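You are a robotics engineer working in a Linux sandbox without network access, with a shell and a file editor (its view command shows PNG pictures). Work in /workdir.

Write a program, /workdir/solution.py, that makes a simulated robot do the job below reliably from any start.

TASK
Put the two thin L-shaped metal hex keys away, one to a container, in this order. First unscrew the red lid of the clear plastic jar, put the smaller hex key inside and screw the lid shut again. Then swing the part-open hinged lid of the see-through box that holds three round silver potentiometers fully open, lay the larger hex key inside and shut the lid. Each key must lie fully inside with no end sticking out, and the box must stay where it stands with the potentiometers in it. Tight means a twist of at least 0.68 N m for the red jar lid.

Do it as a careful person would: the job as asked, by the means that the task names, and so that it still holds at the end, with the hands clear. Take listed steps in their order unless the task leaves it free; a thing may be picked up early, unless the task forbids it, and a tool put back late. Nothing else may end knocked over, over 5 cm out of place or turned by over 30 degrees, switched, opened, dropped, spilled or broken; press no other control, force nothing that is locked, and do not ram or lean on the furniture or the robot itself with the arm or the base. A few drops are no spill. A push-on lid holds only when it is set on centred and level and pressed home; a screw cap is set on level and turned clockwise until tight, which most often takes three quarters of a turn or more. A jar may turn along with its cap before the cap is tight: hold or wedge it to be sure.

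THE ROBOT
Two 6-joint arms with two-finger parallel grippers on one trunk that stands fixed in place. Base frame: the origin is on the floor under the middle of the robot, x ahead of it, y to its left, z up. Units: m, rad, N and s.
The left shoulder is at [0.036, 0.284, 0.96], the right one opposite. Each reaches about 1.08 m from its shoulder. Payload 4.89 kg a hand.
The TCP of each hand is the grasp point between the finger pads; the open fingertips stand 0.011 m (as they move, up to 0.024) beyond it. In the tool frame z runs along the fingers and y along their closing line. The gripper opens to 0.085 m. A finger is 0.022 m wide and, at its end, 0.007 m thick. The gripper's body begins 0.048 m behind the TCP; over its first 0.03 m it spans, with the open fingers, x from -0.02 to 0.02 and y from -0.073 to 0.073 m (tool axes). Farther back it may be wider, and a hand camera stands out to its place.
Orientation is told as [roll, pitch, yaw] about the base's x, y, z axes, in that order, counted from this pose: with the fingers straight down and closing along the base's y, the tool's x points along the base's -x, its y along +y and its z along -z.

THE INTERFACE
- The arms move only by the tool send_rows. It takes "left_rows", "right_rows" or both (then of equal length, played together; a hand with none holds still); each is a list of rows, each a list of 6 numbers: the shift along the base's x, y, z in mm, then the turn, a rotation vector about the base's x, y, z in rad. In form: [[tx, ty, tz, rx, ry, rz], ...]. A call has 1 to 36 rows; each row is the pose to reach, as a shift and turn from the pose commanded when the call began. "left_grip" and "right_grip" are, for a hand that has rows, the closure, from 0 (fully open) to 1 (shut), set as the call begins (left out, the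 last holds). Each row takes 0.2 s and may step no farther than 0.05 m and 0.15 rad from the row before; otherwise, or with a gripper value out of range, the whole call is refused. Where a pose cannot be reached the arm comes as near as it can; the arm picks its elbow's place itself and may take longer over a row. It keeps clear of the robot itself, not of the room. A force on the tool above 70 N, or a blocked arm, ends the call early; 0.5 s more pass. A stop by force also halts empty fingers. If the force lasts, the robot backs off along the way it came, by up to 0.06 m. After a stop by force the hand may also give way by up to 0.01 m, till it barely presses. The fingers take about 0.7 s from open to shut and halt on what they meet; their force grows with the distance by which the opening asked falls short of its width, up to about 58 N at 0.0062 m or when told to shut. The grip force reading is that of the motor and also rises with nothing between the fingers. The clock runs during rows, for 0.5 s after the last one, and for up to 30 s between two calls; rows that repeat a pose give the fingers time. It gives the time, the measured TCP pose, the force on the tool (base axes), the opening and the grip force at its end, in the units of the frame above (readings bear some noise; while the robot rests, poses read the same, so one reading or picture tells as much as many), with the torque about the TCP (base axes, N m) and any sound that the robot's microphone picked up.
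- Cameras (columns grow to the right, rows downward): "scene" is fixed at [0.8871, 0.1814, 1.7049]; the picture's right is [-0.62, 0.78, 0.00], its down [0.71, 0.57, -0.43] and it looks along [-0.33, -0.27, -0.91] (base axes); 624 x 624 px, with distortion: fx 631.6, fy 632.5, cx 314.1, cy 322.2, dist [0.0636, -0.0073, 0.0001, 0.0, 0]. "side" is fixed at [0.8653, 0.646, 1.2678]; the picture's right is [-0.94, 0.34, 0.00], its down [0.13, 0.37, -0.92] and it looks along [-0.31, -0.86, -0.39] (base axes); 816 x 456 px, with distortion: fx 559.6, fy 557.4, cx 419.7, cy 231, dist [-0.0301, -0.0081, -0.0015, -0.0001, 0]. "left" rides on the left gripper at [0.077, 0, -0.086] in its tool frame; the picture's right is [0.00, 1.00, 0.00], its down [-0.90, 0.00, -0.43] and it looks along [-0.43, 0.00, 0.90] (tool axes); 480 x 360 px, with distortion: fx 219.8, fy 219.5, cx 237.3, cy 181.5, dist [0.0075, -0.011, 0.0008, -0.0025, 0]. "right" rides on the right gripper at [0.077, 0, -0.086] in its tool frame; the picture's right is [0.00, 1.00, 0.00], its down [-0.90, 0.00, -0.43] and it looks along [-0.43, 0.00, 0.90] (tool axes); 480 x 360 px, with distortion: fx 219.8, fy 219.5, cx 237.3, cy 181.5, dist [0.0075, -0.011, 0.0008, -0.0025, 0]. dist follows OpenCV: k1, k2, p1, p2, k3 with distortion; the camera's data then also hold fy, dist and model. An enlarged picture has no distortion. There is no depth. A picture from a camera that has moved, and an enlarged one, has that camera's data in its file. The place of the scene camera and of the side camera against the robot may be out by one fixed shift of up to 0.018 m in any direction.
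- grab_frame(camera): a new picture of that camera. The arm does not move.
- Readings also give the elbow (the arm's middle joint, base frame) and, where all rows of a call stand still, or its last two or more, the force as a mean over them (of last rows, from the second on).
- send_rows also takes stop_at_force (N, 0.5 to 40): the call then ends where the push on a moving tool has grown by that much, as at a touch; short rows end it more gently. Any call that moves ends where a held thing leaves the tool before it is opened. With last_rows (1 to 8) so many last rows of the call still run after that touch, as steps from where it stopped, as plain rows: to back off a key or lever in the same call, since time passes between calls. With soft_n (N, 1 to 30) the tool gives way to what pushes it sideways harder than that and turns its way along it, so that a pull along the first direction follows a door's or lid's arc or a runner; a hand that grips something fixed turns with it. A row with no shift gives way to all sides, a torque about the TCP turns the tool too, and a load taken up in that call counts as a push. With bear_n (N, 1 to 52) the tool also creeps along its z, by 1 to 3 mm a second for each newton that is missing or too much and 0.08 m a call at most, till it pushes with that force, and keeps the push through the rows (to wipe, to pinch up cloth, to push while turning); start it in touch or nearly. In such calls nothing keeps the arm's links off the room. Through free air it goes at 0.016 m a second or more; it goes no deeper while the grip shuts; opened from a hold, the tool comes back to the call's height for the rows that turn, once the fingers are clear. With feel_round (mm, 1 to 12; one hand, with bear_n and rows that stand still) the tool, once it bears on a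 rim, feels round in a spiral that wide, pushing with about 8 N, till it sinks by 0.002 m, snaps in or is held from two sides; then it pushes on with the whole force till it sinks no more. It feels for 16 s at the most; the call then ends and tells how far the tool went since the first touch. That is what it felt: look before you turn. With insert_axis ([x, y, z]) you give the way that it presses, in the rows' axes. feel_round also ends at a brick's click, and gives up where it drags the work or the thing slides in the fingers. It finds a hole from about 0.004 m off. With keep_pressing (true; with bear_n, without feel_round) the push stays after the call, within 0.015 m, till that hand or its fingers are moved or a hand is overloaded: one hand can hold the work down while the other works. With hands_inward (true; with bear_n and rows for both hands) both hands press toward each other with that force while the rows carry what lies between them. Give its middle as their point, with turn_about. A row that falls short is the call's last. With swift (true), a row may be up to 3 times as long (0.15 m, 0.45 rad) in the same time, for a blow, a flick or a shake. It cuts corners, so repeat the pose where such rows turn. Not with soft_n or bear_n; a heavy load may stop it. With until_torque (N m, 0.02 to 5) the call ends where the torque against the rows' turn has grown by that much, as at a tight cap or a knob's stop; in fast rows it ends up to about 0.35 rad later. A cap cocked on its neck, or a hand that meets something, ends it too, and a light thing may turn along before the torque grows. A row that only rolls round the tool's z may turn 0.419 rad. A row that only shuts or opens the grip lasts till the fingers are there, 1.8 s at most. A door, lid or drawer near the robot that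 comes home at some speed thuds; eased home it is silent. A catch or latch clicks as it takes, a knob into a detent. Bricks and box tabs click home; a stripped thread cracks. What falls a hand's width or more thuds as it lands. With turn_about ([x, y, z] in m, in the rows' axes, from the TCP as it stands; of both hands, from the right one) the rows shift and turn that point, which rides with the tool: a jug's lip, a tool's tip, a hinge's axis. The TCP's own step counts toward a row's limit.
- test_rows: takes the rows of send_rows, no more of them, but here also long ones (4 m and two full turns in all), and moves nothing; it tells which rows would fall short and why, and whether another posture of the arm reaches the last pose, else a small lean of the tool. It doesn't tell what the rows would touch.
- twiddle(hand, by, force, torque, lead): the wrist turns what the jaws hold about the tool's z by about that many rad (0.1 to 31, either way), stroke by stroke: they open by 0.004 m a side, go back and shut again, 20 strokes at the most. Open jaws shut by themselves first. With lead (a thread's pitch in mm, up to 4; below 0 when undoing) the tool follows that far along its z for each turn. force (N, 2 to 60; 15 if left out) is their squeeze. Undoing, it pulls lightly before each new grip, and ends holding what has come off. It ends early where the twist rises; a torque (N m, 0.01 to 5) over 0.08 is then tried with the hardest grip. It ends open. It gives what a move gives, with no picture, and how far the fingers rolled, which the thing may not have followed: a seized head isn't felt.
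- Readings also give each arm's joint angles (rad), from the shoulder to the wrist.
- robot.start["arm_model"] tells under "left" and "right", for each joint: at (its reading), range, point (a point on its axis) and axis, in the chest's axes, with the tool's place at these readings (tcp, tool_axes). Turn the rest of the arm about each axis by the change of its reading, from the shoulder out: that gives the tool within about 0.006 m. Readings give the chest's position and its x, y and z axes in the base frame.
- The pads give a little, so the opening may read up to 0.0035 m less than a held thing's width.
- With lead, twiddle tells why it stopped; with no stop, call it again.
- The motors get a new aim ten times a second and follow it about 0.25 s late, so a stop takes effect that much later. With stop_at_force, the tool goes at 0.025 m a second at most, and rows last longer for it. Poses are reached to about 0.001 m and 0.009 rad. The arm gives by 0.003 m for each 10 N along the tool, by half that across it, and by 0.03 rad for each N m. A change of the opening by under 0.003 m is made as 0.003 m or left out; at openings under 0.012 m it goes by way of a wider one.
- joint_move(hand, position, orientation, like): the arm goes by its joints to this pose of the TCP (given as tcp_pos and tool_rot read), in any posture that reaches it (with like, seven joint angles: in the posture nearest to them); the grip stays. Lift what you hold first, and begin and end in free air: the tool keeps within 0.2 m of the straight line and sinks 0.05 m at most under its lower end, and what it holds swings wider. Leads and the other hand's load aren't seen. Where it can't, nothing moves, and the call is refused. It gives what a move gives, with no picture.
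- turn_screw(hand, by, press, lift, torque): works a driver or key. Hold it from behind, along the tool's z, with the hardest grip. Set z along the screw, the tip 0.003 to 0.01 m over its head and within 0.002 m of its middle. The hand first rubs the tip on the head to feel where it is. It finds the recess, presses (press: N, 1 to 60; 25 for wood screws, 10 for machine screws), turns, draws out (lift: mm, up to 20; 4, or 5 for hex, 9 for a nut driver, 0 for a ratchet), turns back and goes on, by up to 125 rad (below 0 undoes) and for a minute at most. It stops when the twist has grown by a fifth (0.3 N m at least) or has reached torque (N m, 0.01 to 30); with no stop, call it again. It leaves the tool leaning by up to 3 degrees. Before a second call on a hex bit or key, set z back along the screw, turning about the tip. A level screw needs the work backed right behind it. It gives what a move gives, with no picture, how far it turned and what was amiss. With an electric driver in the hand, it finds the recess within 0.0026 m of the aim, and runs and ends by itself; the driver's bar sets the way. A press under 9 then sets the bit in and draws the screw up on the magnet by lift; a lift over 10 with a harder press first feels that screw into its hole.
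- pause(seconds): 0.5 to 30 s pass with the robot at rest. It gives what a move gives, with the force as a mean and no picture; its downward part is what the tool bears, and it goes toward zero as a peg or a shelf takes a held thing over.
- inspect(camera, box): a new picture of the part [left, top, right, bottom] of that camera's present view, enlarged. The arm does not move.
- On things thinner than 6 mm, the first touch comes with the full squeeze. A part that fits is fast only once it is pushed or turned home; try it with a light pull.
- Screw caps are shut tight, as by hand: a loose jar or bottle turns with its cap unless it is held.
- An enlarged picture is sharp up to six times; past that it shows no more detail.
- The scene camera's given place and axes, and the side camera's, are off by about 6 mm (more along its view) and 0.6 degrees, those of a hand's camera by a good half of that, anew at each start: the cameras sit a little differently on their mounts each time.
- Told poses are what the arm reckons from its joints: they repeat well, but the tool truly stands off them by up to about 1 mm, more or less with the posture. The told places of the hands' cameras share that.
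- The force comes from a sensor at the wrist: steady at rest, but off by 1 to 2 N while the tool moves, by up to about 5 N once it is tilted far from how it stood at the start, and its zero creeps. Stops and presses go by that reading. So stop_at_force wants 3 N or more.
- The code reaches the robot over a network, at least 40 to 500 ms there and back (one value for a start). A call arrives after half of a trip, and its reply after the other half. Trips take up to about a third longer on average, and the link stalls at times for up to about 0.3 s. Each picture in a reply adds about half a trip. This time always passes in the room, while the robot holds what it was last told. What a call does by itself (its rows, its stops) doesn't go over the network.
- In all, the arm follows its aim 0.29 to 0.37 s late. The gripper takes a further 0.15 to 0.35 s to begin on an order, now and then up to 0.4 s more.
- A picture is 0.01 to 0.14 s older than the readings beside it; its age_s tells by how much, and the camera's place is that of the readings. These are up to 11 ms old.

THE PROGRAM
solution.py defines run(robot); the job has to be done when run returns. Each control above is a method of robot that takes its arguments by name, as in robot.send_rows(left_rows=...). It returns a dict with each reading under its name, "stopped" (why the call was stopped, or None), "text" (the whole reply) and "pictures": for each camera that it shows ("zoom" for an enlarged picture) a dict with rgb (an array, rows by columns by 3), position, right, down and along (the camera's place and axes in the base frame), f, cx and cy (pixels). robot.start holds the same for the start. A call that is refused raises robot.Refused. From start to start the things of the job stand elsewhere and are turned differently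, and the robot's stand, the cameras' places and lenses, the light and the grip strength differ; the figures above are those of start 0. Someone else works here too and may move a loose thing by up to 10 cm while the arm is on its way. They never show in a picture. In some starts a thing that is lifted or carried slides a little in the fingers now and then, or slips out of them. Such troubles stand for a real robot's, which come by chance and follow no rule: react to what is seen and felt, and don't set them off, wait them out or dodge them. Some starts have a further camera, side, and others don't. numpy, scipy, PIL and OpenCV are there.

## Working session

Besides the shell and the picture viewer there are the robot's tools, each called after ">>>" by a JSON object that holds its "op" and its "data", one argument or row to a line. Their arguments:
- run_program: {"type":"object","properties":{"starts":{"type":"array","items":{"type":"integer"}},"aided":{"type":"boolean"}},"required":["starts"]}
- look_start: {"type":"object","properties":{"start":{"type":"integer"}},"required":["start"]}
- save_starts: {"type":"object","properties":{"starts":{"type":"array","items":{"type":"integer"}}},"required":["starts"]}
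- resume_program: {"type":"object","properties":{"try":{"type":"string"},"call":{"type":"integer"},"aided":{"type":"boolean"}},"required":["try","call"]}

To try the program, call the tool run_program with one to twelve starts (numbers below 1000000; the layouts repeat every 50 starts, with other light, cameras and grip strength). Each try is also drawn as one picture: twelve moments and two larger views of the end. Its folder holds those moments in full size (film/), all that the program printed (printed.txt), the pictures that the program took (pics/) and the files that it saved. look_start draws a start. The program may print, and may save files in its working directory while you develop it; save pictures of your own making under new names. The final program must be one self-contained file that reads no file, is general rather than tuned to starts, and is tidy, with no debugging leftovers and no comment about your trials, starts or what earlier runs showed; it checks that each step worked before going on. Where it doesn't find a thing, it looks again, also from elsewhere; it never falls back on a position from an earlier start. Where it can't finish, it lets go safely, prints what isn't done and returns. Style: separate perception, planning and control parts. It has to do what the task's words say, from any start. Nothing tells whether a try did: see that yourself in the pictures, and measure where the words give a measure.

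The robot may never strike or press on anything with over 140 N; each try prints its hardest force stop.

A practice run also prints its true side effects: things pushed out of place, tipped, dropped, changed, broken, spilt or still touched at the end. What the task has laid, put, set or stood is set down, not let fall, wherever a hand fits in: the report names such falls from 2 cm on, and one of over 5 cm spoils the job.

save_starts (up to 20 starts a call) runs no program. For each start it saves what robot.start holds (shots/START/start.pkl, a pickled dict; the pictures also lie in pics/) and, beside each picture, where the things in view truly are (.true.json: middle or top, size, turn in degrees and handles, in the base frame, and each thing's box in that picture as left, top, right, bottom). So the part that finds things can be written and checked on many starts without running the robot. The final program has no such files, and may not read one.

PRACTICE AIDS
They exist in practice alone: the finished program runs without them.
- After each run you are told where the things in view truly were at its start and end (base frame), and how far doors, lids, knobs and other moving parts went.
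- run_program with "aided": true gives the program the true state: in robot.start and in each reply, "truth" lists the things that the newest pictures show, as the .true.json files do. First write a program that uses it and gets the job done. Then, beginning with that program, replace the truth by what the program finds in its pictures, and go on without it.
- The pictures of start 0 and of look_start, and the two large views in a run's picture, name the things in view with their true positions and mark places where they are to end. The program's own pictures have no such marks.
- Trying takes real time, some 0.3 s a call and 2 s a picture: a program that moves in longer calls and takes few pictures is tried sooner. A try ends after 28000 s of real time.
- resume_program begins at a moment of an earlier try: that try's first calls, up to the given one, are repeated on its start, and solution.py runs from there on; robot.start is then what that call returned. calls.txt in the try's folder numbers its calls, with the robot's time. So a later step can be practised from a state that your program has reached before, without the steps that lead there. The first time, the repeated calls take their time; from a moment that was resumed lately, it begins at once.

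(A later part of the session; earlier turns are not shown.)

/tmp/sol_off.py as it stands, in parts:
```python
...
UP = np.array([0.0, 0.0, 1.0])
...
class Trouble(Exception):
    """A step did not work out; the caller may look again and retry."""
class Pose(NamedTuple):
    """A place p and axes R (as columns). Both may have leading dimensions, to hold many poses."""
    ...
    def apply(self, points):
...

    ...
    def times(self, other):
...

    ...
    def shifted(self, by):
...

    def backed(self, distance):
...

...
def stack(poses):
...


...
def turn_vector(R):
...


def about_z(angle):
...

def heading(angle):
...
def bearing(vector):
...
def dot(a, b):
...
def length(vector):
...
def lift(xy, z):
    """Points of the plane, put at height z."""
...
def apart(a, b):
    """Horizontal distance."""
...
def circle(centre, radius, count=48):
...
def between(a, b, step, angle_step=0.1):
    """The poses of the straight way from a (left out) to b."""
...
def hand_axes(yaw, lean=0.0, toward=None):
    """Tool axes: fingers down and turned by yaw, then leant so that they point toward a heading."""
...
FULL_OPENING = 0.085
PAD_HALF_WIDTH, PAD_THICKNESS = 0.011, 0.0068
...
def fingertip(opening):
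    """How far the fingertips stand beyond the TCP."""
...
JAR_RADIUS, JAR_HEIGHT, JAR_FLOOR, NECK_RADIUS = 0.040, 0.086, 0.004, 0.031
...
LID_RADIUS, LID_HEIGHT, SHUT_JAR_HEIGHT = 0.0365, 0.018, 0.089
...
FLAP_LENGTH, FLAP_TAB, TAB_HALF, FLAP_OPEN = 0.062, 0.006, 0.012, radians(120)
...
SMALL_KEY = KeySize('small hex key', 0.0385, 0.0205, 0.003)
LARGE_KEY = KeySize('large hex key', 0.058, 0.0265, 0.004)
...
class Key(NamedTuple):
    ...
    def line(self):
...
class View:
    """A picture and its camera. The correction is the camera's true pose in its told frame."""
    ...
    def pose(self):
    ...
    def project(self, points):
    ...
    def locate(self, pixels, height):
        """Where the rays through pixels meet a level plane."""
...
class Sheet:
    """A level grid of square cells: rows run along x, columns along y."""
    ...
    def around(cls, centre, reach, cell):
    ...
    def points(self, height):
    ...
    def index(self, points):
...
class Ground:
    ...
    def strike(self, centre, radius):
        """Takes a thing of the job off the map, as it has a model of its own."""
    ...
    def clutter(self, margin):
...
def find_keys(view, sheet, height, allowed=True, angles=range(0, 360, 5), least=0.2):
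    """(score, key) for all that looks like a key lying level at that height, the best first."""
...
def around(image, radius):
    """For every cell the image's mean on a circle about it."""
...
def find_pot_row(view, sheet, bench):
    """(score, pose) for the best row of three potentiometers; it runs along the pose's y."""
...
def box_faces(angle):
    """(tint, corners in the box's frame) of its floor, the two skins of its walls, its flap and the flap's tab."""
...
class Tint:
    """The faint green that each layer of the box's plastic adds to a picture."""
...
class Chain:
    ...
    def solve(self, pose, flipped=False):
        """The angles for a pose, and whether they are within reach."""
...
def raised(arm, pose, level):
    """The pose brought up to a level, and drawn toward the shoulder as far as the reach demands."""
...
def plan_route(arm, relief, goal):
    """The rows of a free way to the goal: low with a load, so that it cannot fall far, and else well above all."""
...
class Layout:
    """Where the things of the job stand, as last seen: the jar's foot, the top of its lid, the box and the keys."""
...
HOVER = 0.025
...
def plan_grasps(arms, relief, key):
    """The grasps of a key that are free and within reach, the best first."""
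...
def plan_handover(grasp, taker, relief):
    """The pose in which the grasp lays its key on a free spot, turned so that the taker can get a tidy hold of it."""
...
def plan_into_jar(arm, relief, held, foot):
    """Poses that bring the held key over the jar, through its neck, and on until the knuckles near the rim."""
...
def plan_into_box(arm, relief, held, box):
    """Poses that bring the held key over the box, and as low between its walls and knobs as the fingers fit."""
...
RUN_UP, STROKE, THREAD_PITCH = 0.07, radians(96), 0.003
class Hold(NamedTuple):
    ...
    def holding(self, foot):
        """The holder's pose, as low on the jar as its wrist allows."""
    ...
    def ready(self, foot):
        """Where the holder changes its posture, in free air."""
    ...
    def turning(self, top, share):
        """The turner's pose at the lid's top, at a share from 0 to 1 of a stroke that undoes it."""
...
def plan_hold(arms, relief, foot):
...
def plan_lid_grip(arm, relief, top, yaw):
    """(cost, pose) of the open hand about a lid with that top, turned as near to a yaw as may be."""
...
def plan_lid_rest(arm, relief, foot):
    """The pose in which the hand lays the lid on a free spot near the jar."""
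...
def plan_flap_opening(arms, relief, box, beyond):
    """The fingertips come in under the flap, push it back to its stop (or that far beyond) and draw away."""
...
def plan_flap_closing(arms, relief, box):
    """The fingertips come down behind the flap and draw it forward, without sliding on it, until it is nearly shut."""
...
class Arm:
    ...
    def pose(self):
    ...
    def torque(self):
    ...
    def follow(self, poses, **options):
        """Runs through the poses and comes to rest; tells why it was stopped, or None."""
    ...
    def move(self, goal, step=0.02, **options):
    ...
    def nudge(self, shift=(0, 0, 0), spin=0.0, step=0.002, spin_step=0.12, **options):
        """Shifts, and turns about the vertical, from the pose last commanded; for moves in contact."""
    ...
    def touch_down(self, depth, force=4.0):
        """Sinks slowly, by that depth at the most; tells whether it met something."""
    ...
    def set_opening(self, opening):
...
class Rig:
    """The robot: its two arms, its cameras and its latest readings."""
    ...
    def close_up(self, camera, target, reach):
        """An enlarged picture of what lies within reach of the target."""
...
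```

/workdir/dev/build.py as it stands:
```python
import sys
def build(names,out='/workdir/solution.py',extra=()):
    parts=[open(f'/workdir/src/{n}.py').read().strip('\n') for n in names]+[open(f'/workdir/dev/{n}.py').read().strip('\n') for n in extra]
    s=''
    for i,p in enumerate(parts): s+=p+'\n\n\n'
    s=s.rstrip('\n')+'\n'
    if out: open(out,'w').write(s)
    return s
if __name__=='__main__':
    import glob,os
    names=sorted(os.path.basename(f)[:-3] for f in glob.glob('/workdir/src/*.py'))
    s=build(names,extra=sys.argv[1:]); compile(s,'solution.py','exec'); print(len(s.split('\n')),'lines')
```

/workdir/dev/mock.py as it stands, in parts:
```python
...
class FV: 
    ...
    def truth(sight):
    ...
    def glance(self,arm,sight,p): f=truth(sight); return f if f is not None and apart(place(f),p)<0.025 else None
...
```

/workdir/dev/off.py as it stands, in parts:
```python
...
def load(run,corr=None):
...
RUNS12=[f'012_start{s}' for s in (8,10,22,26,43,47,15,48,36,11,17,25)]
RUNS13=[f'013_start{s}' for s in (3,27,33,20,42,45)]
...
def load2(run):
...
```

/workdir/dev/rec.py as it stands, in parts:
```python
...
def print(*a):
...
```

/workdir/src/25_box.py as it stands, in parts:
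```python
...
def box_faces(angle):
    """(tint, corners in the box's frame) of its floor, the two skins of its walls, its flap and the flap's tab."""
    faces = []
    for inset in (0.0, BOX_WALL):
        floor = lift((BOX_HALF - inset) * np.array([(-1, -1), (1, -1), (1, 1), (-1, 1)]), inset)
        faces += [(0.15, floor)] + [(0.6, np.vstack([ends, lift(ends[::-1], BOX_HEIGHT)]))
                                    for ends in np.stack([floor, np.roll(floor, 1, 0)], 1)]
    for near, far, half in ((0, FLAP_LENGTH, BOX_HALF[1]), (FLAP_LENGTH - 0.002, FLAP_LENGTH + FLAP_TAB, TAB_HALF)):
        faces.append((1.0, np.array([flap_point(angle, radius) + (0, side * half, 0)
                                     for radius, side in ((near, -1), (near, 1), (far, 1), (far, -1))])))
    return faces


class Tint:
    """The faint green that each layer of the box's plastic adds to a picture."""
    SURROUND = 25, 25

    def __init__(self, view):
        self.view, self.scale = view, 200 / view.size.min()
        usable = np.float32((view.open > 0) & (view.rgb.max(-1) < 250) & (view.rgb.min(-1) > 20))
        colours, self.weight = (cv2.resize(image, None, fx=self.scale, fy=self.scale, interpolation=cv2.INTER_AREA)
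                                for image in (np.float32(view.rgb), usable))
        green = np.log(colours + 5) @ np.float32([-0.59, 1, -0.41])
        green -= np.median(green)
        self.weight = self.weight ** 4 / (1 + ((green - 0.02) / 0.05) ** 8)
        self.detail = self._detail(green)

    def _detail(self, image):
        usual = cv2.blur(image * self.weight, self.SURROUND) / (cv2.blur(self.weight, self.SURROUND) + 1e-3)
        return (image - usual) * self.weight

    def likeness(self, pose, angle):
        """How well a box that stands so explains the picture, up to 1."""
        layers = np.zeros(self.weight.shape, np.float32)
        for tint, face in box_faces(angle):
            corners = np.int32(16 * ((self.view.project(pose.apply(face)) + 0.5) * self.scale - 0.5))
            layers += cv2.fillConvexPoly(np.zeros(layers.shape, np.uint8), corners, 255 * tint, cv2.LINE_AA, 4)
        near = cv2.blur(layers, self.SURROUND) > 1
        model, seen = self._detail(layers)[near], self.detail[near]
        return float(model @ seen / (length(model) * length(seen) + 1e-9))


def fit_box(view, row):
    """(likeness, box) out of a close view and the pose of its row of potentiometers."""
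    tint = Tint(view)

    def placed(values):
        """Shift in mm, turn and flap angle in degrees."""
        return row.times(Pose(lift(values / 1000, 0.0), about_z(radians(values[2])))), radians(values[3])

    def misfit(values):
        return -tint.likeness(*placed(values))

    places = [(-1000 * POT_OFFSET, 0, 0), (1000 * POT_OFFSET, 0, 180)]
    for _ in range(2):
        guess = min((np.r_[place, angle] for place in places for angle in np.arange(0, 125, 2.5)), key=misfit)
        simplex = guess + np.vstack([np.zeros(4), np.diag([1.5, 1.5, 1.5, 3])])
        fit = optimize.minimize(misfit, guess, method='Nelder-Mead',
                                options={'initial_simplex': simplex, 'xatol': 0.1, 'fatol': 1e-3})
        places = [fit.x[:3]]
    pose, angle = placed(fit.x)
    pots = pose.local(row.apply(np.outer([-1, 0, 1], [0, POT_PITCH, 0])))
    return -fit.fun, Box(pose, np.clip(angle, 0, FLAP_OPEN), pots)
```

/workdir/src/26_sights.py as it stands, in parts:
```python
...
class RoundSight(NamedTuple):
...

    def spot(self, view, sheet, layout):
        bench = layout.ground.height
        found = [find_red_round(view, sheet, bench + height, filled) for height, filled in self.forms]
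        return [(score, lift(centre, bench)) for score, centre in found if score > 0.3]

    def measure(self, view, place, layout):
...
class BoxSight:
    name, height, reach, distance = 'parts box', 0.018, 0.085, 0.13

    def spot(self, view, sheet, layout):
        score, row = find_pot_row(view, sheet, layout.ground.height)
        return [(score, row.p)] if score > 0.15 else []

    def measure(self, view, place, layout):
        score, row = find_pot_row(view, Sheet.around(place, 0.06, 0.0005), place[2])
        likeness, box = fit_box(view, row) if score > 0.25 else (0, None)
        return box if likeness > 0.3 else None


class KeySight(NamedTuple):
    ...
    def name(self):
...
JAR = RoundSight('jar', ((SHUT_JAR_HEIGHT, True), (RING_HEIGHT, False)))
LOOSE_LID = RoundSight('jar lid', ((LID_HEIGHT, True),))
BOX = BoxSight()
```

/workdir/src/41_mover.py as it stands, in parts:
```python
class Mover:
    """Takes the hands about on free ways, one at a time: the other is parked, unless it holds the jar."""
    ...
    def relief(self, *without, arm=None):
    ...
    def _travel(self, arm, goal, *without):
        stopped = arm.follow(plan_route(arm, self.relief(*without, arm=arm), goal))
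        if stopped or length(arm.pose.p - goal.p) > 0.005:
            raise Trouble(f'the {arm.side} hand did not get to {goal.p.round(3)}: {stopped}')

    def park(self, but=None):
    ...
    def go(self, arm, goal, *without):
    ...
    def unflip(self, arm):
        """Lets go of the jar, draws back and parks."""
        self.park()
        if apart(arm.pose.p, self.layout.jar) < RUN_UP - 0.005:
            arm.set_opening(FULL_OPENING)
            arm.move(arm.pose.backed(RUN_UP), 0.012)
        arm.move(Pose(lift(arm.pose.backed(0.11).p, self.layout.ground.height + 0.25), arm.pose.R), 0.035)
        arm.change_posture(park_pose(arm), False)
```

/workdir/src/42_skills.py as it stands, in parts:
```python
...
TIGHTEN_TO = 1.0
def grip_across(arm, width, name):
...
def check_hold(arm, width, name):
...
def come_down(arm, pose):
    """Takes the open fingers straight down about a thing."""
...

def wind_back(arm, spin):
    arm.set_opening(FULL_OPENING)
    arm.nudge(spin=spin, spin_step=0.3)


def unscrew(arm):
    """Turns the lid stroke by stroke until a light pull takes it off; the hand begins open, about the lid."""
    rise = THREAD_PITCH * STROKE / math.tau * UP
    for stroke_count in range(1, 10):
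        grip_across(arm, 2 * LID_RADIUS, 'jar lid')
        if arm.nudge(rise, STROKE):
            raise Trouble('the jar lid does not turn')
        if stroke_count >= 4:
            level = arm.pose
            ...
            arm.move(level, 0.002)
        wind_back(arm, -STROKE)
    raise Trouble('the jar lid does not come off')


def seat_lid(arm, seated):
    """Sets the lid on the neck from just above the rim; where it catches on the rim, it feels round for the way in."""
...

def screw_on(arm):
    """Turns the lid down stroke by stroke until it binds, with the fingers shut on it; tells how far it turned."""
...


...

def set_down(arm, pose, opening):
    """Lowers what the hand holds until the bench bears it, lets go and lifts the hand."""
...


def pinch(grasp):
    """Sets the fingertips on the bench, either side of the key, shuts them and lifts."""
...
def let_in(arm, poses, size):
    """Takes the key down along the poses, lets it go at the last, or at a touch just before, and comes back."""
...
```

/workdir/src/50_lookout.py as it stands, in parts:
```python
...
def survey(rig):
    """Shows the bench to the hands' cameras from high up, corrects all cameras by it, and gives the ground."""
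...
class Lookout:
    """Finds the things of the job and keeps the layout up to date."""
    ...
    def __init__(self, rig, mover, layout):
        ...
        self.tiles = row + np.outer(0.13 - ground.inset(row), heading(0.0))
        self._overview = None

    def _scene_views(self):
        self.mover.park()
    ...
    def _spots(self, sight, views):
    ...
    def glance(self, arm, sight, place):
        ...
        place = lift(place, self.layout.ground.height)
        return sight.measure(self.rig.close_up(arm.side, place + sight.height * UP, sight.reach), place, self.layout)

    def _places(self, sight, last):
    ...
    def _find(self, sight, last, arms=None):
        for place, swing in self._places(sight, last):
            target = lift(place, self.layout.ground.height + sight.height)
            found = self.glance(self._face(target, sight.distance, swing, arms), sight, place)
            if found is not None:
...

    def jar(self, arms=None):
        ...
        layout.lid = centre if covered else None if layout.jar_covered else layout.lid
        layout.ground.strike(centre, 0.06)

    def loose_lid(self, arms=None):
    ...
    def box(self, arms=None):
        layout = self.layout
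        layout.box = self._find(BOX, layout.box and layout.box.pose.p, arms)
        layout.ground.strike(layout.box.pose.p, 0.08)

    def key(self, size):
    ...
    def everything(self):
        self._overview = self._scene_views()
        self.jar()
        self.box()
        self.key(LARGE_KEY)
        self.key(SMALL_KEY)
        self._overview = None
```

View /tmp/m.png

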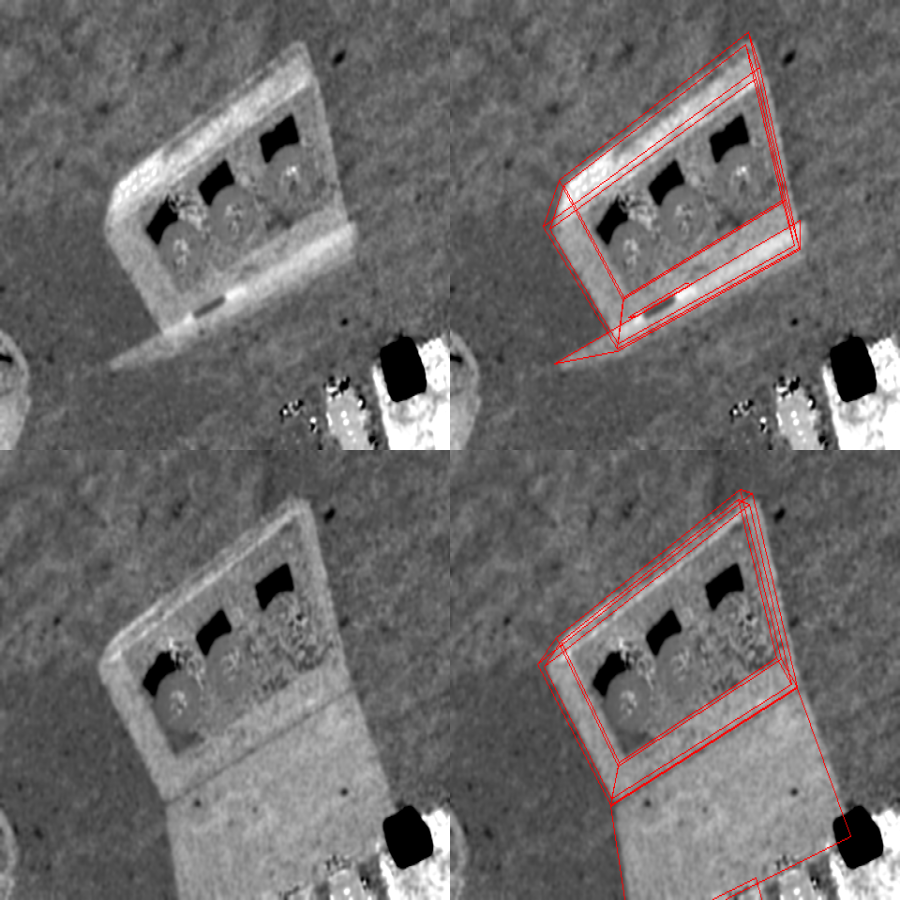

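```bash
cd /workdir && cat > /tmp/a.py <<'E'
exec(open('/workdir/dev/off.py').read())
V,L=load2('0'); H=L.ground.height
cal=pickle.load(open('/tmp/cal.pkl','rb')); data=[(V[163],H,50),(V[169],H,120)]
for run in RUNS13+RUNS12[:6]:
    for v in load(run,{c:Pose(*x) for c,x in cal[run][0].items()}):
        if v.tag in('clear parts box','boxside'): data.append((v,cal[run][1],50))
pickle.dump([(v.__dict__|{'told':tuple(v.told),'correction':tuple(v.correction),'tool':None},h,a) for v,h,a in data],open('/tmp/boxviews.pkl','wb'))
W=[]
for v,h,a in data:
    c=np.array(v.truth['clear parts box']['centre']); t=Tint(v); t.SURROUND=(61,61); 
    s,row=find_pot_row(v,Sheet.around(c,0.06,0.0005),h)
    P=Pose(row.p-[0.003,0,0],np.eye(3)); F=box_faces(radians(a))
    col=cv2.resize(np.float32(v.rgb),None,fx=t.scale,fy=t.scale,interpolation=cv2.INTER_AREA); g=np.log(col+5)@np.float32([-0.59,1,-0.41]); g-=np.median(g)
    def lay(ix):
        l=np.zeros(t.weight.shape,np.float32)
        for i in ix: l+=cv2.fillConvexPoly(np.zeros(l.shape,np.uint8),np.int32(16*((v.project(P.apply(F[i][1]))+0.5)*t.scale-0.5)),255,cv2.LINE_AA,4)
        return l/255
    Ls=[lay([0,5]),lay([1,2,3,4,6,7,8,9]),lay([10]),lay([11])]; near=cv2.blur(sum(Ls),(25,25))>0.01
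    A=np.stack([(l*t.weight)[near] for l in Ls+[np.ones_like(g)]],1); w=np.linalg.lstsq(A,(g*t.weight)[near],rcond=None)[0]; W.append(w); 
    if len(W)<3: print(w*1000)
print(np.median(W,0)*1000,np.std(W,0)*1000)
E
python /tmp/a.py
```

```text
[ 5.4401 10.5017 16.6372 -6.4523 -1.7663]
[ 4.45    9.6198 22.0512 11.0613 -2.4234]
[ 4.5198  9.6597 19.0074 11.6396 -1.7066] [1.037  1.4368 2.233  7.2374 0.8873]
```

```bash
cd /workdir && sed -i 's/faces += \[(0.15, floor)\] + \[(0.6, np.vstack/faces += [(0.25, floor)] + [(0.5, np.vstack/' src/25_box.py && cat >> dev/off.py <<'E'
def boxviews():
    out=[]
    for d,h,a in pickle.load(open('/tmp/boxviews.pkl','rb')):
        v=View.__new__(View); v.__dict__.update(d); v.told=Pose(*v.told); v.correction=Pose(*v.correction); out.append((v,h,a))
    return out
E
cat > /tmp/a.py <<'E'
exec(open('/workdir/dev/off.py').read())
D=boxviews(); rows=[find_pot_row(v,Sheet.around(np.array(v.truth['clear parts box']['centre']),0.06,0.0005),h)[1] for v,h,a in D]
for S in(25,41,71):
    Tint.SURROUND=(S,S); R=[]
    for (v,h,a),row in zip(D,rows):
        lk,b=fit_box(v,row); t=Tint(v); c=np.array(v.truth['clear parts box']['centre'])
        other=max(t.likeness(b.pose,radians(x)) for x in range(0,125,10) if abs(x-math.degrees(b.angle))>20)
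        flip=max(t.likeness(Pose(b.pose.p,b.pose.R@about_z(math.pi)),radians(x)) for x in range(0,125,10))
        R.append([lk,lk-other,lk-flip,math.degrees(b.angle)-a,*1000*(b.pose.p-c)[:2],*1000*(b.pose.p-row.p)[:2],math.degrees(bearing(b.pose.R[:,0]))])
    R=np.array(R); print(S,R[:2].round(2),R[2:].min(0).round(2),R[2:].max(0).round(2),sep='\n')
E
timeout 500 python /tmp/a.py
```

```text
25
[[   0.52    0.05    0.07   -1.49    2.3     1.69   -0.7    -0.81    0.23]
 [   0.39    0.05    0.   -110.85   -0.27    1.82   -3.27   -1.18    0.09]]
[ 0.51  0.06  0.07 -1.54  0.22 -2.09 -2.28 -2.06 -1.01]
[ 0.7   0.16  0.19 -0.59  2.31  1.5  -0.07 -0.2   0.31]
41
[[   0.65    0.06    0.07   -1.51    2.31    1.61   -0.69   -0.89   -0.03]
 [   0.45    0.02   -0.01 -111.61   -0.15    1.88   -3.15   -1.12   -0.03]]
[ 0.62  0.08  0.1  -1.44  0.22 -2.01 -2.28 -2.16 -1.09]
[ 0.78  0.17  0.18 -0.55  1.98  1.31 -0.21 -0.23  0.26]
71
[[ 0.72  0.08  0.06 -1.67  2.51  1.55 -0.49 -0.95 -0.08]
 [ 0.55  0.08  0.11 -0.    2.13  2.44 -0.87 -0.56 -0.66]]
[ 0.68  0.09  0.09 -1.44  0.04 -2.07 -2.32 -2.12 -1.03]
[ 0.83  0.19  0.2  -0.25  1.99  1.29 -0.31 -0.32  0.25]
```

```bash
cd /workdir && python - <<'E'
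s=open('src/25_box.py').read()
s=s.replace("SURROUND = 25, 25","SURROUND, BORDER = (71, 71), (35, 35)").replace("near = cv2.blur(layers, self.SURROUND) > 1","near = cv2.blur(layers, self.BORDER) > 1")
s=s.replace("""    def __init__(self, view):
        self.view, self.scale = view, 200 / view.size.min()
        usable = np.float32((view.open > 0) & (view.rgb.max(-1) < 250) & (view.rgb.min(-1) > 20))
""","""    def __init__(self, view, ground):
        self.view, self.scale = view, 200 / view.size.min()
        backdrop = view.locate(np.stack(np.indices(view.open.shape)[::-1], -1), ground.height + 0.01)
        usable = np.float32((view.open > 0) & (view.rgb.max(-1) < 250) & (view.rgb.min(-1) > 20)
                            & (ground.clutter(0.004)[ground.sheet.index(backdrop)] == 0))
""").replace("def fit_box(view, row):","def fit_box(view, row, ground):").replace("tint = Tint(view)","tint = Tint(view, ground)")
open('src/25_box.py','w').write(s)
s=open('src/26_sights.py').read()
s=s.replace("fit_box(view, row)","fit_box(view, row, layout.ground)").replace("'parts box', 0.018, 0.085, 0.13","'parts box', 0.03, 0.11, 0.13")
s=s.replace('''    def spot(self, view, sheet, layout):
        return [(score - 0.15''','''    def in_jar(self, view, foot):
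        """Does the view show the key on the floor of the jar?"""
        sheet, level = Sheet.around(foot, JAR_RADIUS + 0.015, 0.0006), foot[2] + JAR_FLOOR + self.size.thick / 2
        found = find_keys(view, sheet, level, apart(sheet.points(level), foot) < JAR_RADIUS)
        print('in jar', [(round(float(score), 2), key.size.name[0]) for score, key in found[:3]])
        return any(key.size == self.size and apart(key.line(), foot).max() < JAR_RADIUS for _, key in found)

    def spot(self, view, sheet, layout):
        return [(score - 0.15''')
open('src/26_sights.py','w').write(s)

s=open('src/50_lookout.py').read()
s=s.replace("        self._overview = None\n\n    def _scene","        self._overview, self.view = None, None\n\n    def _scene")
s=s.replace("""        return sight.measure(self.rig.close_up(arm.side, place + sight.height * UP, sight.reach), place, self.layout)
""","""        self.view = self.rig.close_up(arm.side, place + sight.height * UP, sight.reach)
        return sight.measure(self.view, place, self.layout)
""")
s=s.replace("""        layout.box = self._find(BOX, layout.box and layout.box.pose.p, arms)
        layout.ground.strike(layout.box.pose.p, 0.08)
""","""        layout.box = self._find(BOX, layout.box and layout.box.pose.p, arms)
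""").replace("""        layout.ground.strike(centre, 0.06)
""","").replace("""            target = lift(place, self.layout.ground.height + sight.height)
""","""            target = lift(place, self.layout.ground.height + sight.height)
""").replace("""        self._overview = self._scene_views()
        self.jar()
        self.box()
""","""        self._overview = self._scene_views()
        for sight, radius in ((JAR, 0.06), (BOX, 0.08)):
            for place in self._spots(sight, self._overview)[:1]:
                self.layout.ground.strike(place, radius)
        self.jar()
        self.box()
""")
open('src/50_lookout.py','w').write(s)

s=open('src/41_mover.py').read()
s=s.replace("""        stopped = arm.follow(plan_route(""","""        if length(arm.pose.p - goal.p) < 0.002 and length(turn_vector(arm.pose.R @ goal.R.T)) < 0.015:
            return
        stopped = arm.follow(plan_route(""")
open('src/41_mover.py','w').write(s)

s=open('src/42_skills.py').read()
a=s.index('def screw_on'); b=s.index('def set_down')
s=s[:a]+'''def screw_on(arm, start):
    """Turns the seated lid down, stroke by stroke from the start pose, until it binds."""
    sink = -THREAD_PITCH * STROKE / math.tau * UP
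    for count in range(9):
        arm.set_opening(FULL_OPENING)
        arm.follow(between(arm.pose, start.shifted(min(count, 3) * sink), 0.003, 0.14))
        grip_across(arm, 2 * LID_RADIUS, 'jar lid')
        if arm.nudge(sink, -STROKE, spin_step=0.1, until_torque=0.5):
            print('bound in stroke', count)
            return
    raise Trouble('the jar lid does not get tight')


def tighten(arm):
    """Goes on in small turns until the wrist, at rest, reads a twist well above the one asked; tells that twist."""
    arm.set_opening(FULL_OPENING)
    arm.rest()
    zero, twist = arm.torque[2], 0.0
    grip_across(arm, 2 * LID_RADIUS, 'jar lid')
    for _ in range(15):
        arm.nudge(spin=-0.035)
        twist = arm.torque[2] - zero
        if twist > TIGHTEN_TO:
            return twist
    raise Trouble(f'the jar lid takes a twist of only {twist:.2f} N m')


'''+s[b:]
s=s.replace('''def wind_back(arm, spin):
    arm.set_opening(FULL_OPENING)
    arm.nudge(spin=spin, spin_step=0.3)


''','').replace("        wind_back(arm, -STROKE)\n","        arm.set_opening(FULL_OPENING)\n        arm.nudge(spin=-STROKE, spin_step=0.3)\n")
open('src/42_skills.py','w').write(s)
E
cat > src/60_job.py <<'E'
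# ======================================================================================
# The job
# ======================================================================================

class Job:
    """The steps of the job. Each has a check that looks at how things stand, and is taken until that check passes."""
    TRIES = 5

    def __init__(self, robot):
        self.rig = Rig(robot)
        self.layout = Layout(survey(self.rig))
        self.mover = Mover(self.rig, self.layout)
        self.look = Lookout(self.rig, self.mover, self.layout)
        self.grasp, self.twist, self.flap_pushes, self.flap_pressed = None, 0.0, 0, False

    # ---- The jar ----

    def hold_jar(self):
        layout, mover = self.layout, self.mover
        hold = plan_hold(mover.arms, mover.relief('jar'), layout.jar)
        holder = hold.holder
        mover.flip(holder, hold.ready(layout.jar))
        holder.set_opening(FULL_OPENING)
        mover.go(holder, hold.holding(layout.jar).backed(RUN_UP))
        seen = self.look.glance(holder, JAR, layout.jar)
        print('holder sees', seen and (1000 * (seen.centre - layout.jar)).round(1))
        if seen is None or apart(seen.centre, layout.jar) > 0.008:
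            raise Trouble('the jar is not where it was')
        aside = heading(hold.way + math.pi / 2)
        layout.jar = layout.jar + aside * dot(seen.centre - layout.jar, aside)
        holder.move(hold.holding(layout.jar).backed(RUN_UP))
        if holder.move(hold.holding(layout.jar), 0.005, stop_at_force=5.0):
            raise Trouble('the hand met something on its way to the jar')
        grip_across(holder, 2 * JAR_RADIUS, 'jar')
        self.look.jar()
        return hold

    def lay_lid_aside(self, arm):
        rest = plan_lid_rest(arm, self.mover.relief(), self.layout.jar)
        self.mover.go(arm, rest.shifted(HOVER * UP))
        set_down(arm, rest, FULL_OPENING)
        self.layout.lid = rest.p

    def take_lid(self, arm):
        """Lifts the lid, which the fingers have gripped."""
        self.layout.lid, arm.load = None, circle(LID_HEIGHT * UP, LID_RADIUS)
        arm.nudge(0.02 * UP, step=0.005)
        check_hold(arm, 2 * LID_RADIUS, 'jar lid')

    def jar_is_open(self):
        self.look.jar()
        if not self.layout.jar_covered:
            self.look.loose_lid()
        return not self.layout.jar_covered

    def open_jar(self):
        hold = self.hold_jar()
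        turner, grip = hold.turner, hold.turning(self.layout.lid, 0.0)
        turner.set_opening(FULL_OPENING)
        self.mover.go(turner, grip.shifted(0.035 * UP))
        come_down(turner, grip)
        unscrew(turner)
        self.take_lid(turner)
        self.lay_lid_aside(turner)
        self.mover.unflip(hold.holder)

    def jar_is_shut(self):
        self.look.jar()
        return self.layout.jar_covered and self.twist > TIGHTEN_TO

    def shut_jar(self):
        layout, mover = self.layout, self.mover
        hold = self.hold_jar()
        turner, seat = hold.turner, hold.turning(layout.jar + (SHUT_JAR_HEIGHT + 0.003) * UP, 1.0)
        if not layout.jar_covered:
            self.look.loose_lid()
        turner.set_opening(FULL_OPENING)
        cost, grip = plan_lid_grip(turner, mover.relief('lid', 'jar'), layout.lid, bearing(-seat.R[:, 0]))
        if np.isinf(cost):
            raise Trouble('the hand finds no room at the jar lid')
        mover.go(turner, grip.shifted(0.035 * UP))
        seen = self.look.glance(turner, LOOSE_LID, layout.lid)
        print('lid from above', seen and (1000 * (seen.centre - layout.lid)).round(1))
        come_down(turner, grip)
        grip_across(turner, 2 * LID_RADIUS, 'jar lid')
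        self.take_lid(turner)
        mover.go(turner, seat.shifted(0.024 * UP))
        self.rig.close_up(turner.side, turner.pose.p, 0.06)
        seat_lid(turner, seat.p[2])
        turner.load, layout.lid = turner.load[:0], seat.p
        screw_on(turner, seat)
        self.twist = tighten(turner)
        turner.set_opening(FULL_OPENING)
        turner.nudge(0.04 * UP, step=0.01)
        mover.unflip(hold.holder)

    # ---- The keys ----

    def takers(self, place):
        """The arms that reach down from straight above a place, the nearest first."""
        arms = sorted(self.mover.arms, key=lambda arm: apart(arm.chain.base, place))
        return [arm for arm in arms if arm.chain.solve(Pose(place + 0.13 * UP, hand_axes(0.0)))[0][2] > 0.45] or arms[:1]

    def lay_key_aside(self, taker):
        grasp = self.grasp
        lay = plan_handover(grasp, taker, self.mover.relief())
        self.mover.go(grasp.arm, lay.shifted(HOVER * UP))
        set_down(grasp.arm, lay, 0.02)
        self.layout.keys[grasp.held.size], self.grasp = grasp.held._replace(pose=lay.times(grasp.held.pose)), None

    def take_key(self, size, takers):
        """Picks the key up; where no taker gets a tidy hold of it as it lies, it is first laid on a free spot."""
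        layout, mover = self.layout, self.mover
        for _ in range(4):
            self.look.key(size)
            key = layout.keys[size]
            grasps = plan_grasps(mover.arms, mover.relief(size), key)
            if not grasps:
                raise Trouble(f'no hand gets at the {size.name}')
            tidy = [grasp for grasp in grasps if grasp.tidy and grasp.arm in takers and grasp.cost < grasps[0].cost + 1.5]
            grasp = (tidy or grasps)[0]
            arm = grasp.arm
            arm.set_opening(grasp.opening)
            mover.go(arm, raised(arm, grasp.pose, grasp.pose.p[2] + 2 * HOVER))
            seen = self.look.glance(arm, KeySight(size), key.middle)
            print('hover look', seen and (1000 * length(seen.line() - key.line()).max()).round(1))
            if seen is None or length(seen.line() - key.line()).max() > 0.005:
                continue
            grasp = grasp._replace(pose=grasp.pose.shifted(seen.middle - key.middle))
            arm.move(grasp.pose.shifted(HOVER * UP))
            pinch(grasp)
            self.grasp = grasp
            del layout.keys[size]
            if tidy:
                return grasp
            self.lay_key_aside(takers[0])
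        raise Trouble(f'no tidy hold of the {size.name}')

    def small_key_is_stowed(self):
        self.look.jar()
        return SMALL_KEY not in self.layout.keys and KeySight(SMALL_KEY).in_jar(self.look.view, self.layout.jar)

    def stow_small_key(self):
        layout, mover = self.layout, self.mover
        grasp = self.take_key(SMALL_KEY, self.takers(layout.jar))
        arm = grasp.arm
        poses = plan_into_jar(arm, mover.relief(), grasp.held, layout.jar)
        mover.go(arm, poses[0])
        seen = self.look.glance(arm, JAR, layout.jar)
        print('jar from above', seen and (1000 * (seen.centre - layout.jar)).round(1))
        if seen is None or apart(seen.centre, layout.jar) > 0.004:
            raise Trouble('the jar is not where it was')
        self.rig.close_up(arm.side, arm.pose.apply([0, 0, 0.022]), 0.045)
        let_in(arm, poses, SMALL_KEY)
        self.grasp = None

    def large_key_is_stowed(self):
        self.look.box()
        return LARGE_KEY not in self.layout.keys

    def stow_large_key(self):
        layout, mover = self.layout, self.mover
        grasp = self.take_key(LARGE_KEY, self.takers(layout.box.pose.p))
        arm = grasp.arm
        poses = plan_into_box(arm, mover.relief(), grasp.held, layout.box)
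        mover.go(arm, poses[0])
        seen = self.look.glance(arm, BOX, layout.box.pose.p)
        print('box from above', seen and (1000 * (seen.pose.p - layout.box.pose.p)).round(1))
        self.rig.close_up(arm.side, arm.pose.apply([0, 0, 0.022]), 0.045)
        let_in(arm, poses, LARGE_KEY)
        self.grasp = None

    # ---- The box ----

    def push_flap(self, arm, poses):
        arm.set_opening(0.0)
        self.mover.go(arm, poses[0])
        if arm.follow(poses[1:]):
            raise Trouble('the hand met something at the lid of the box')

    def box_is_open(self):
        self.look.box()
        print('flap', round(math.degrees(self.layout.box.angle), 1))
        return self.flap_pushes > 0 and self.layout.box.angle > FLAP_OPEN - radians(6)

    def open_box(self):
        layout, mover = self.layout, self.mover
        self.push_flap(*plan_flap_opening(mover.arms, mover.relief('flap'), layout.box, radians(1.5) * self.flap_pushes))
        self.flap_pushes += 1
        layout.box = layout.box._replace(angle=FLAP_OPEN)

    def box_is_shut(self):
        self.look.box()
        print('flap', round(math.degrees(self.layout.box.angle), 1))
        return self.flap_pressed and self.layout.box.angle < radians(6)

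    def shut_box(self):
        layout, mover = self.layout, self.mover
        arm, poses = plan_flap_closing(mover.arms, mover.relief('flap'), layout.box)
        self.push_flap(arm, poses)
        arm.touch_down(0.02, 5.0)
        print('pressed at', arm.pose.apply([PAD_HALF_WIDTH, 0, fingertip(0)])[2] - layout.ground.height)
        self.flap_pressed = True
        arm.nudge(0.04 * UP, step=0.01)
        layout.box = layout.box._replace(angle=0.0)

    # ---- Taking the steps ----

    def free_hand(self, arm):
        """Lays down what the hand carries, or notes where it was lost; else lets go and draws back."""
        layout, grasp = self.layout, self.grasp
        if len(arm.load) and grasp and arm.opening > grasp.held.size.thick / 2:
            self.lay_key_aside(arm)
        elif len(arm.load) and not grasp and arm.opening > LID_RADIUS:
            self.lay_lid_aside(arm)
        elif len(arm.load):
            if grasp:
                fallen = arm.pose.times(grasp.held.pose)
                layout.keys[grasp.held.size] = grasp.held._replace(pose=Pose(lift(fallen.p, layout.ground.height), fallen.R))
            else:
                layout.lid = lift(arm.pose.p, layout.ground.height + LID_HEIGHT)
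            arm.load, self.grasp = arm.load[:0], None
        elif arm.pose.p[2] < layout.ground.height + 0.11:
            if arm.opening > 0.001:
                arm.set_opening(min(arm.opening + 0.012, FULL_OPENING))
            arm.move(arm.pose.backed(0.04), 0.01)

    def recover(self):
        for arm in self.mover.free_arms:
            self.free_hand(arm)
        for arm in self.mover.arms:
            if arm.flipped:
                self.mover.unflip(arm)

    def achieve(self, name, is_done, act):
        for tries_left in range(self.TRIES, -1, -1):
            try:
                if is_done():
                    print(f'Done: {name}.')
                    return True
                if tries_left:
                    act()
            except Trouble as trouble:
                print(f'Trouble with "{name}": {trouble}.')
                self.recover()
        return False

    def run(self):
        self.look.everything()
        steps = [('open the jar', self.jar_is_open, self.open_jar),
                 ('put the small key into the jar', self.small_key_is_stowed, self.stow_small_key),
                 ('screw the jar shut', self.jar_is_shut, self.shut_jar),
                 ('open the box', self.box_is_open, self.open_box),
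                 ('lay the large key into the box', self.large_key_is_stowed, self.stow_large_key),
                 ('shut the box', self.box_is_shut, self.shut_box)]
        while steps and self.achieve(*steps[0]):
            steps.pop(0)
        self.mover.park()
        if steps:
            print('Not done:', ', '.join(name for name, _, _ in steps))


def run(robot):
    Job(robot).run()
E
cat > dev/mockx.py <<'E'
KeySight.in_jar=lambda self,view,foot: SMALL_KEY in m.inside
E
sed -i 's/raise Trouble(f.the {name} is not in the {arm.side} hand.)/&/' src/42_skills.py
timeout 550 python -u dev/mock.py 0 1 5 15 33 37 10 22 48| cut -c1-420; python dev/build.py rec
```

```text
0 153 calls 7s 2 0  
1 150 calls 7s 2 0  
5 176 calls 8s 2 0  
15 178 calls 9s 2 0  
33 166 calls 8s 2 0  
37 168 calls 8s 2 0  
10 184 calls 9s 2 0  
22 171 calls 8s 2 0  
48 167 calls 8s 2 0  
1953 lines
```

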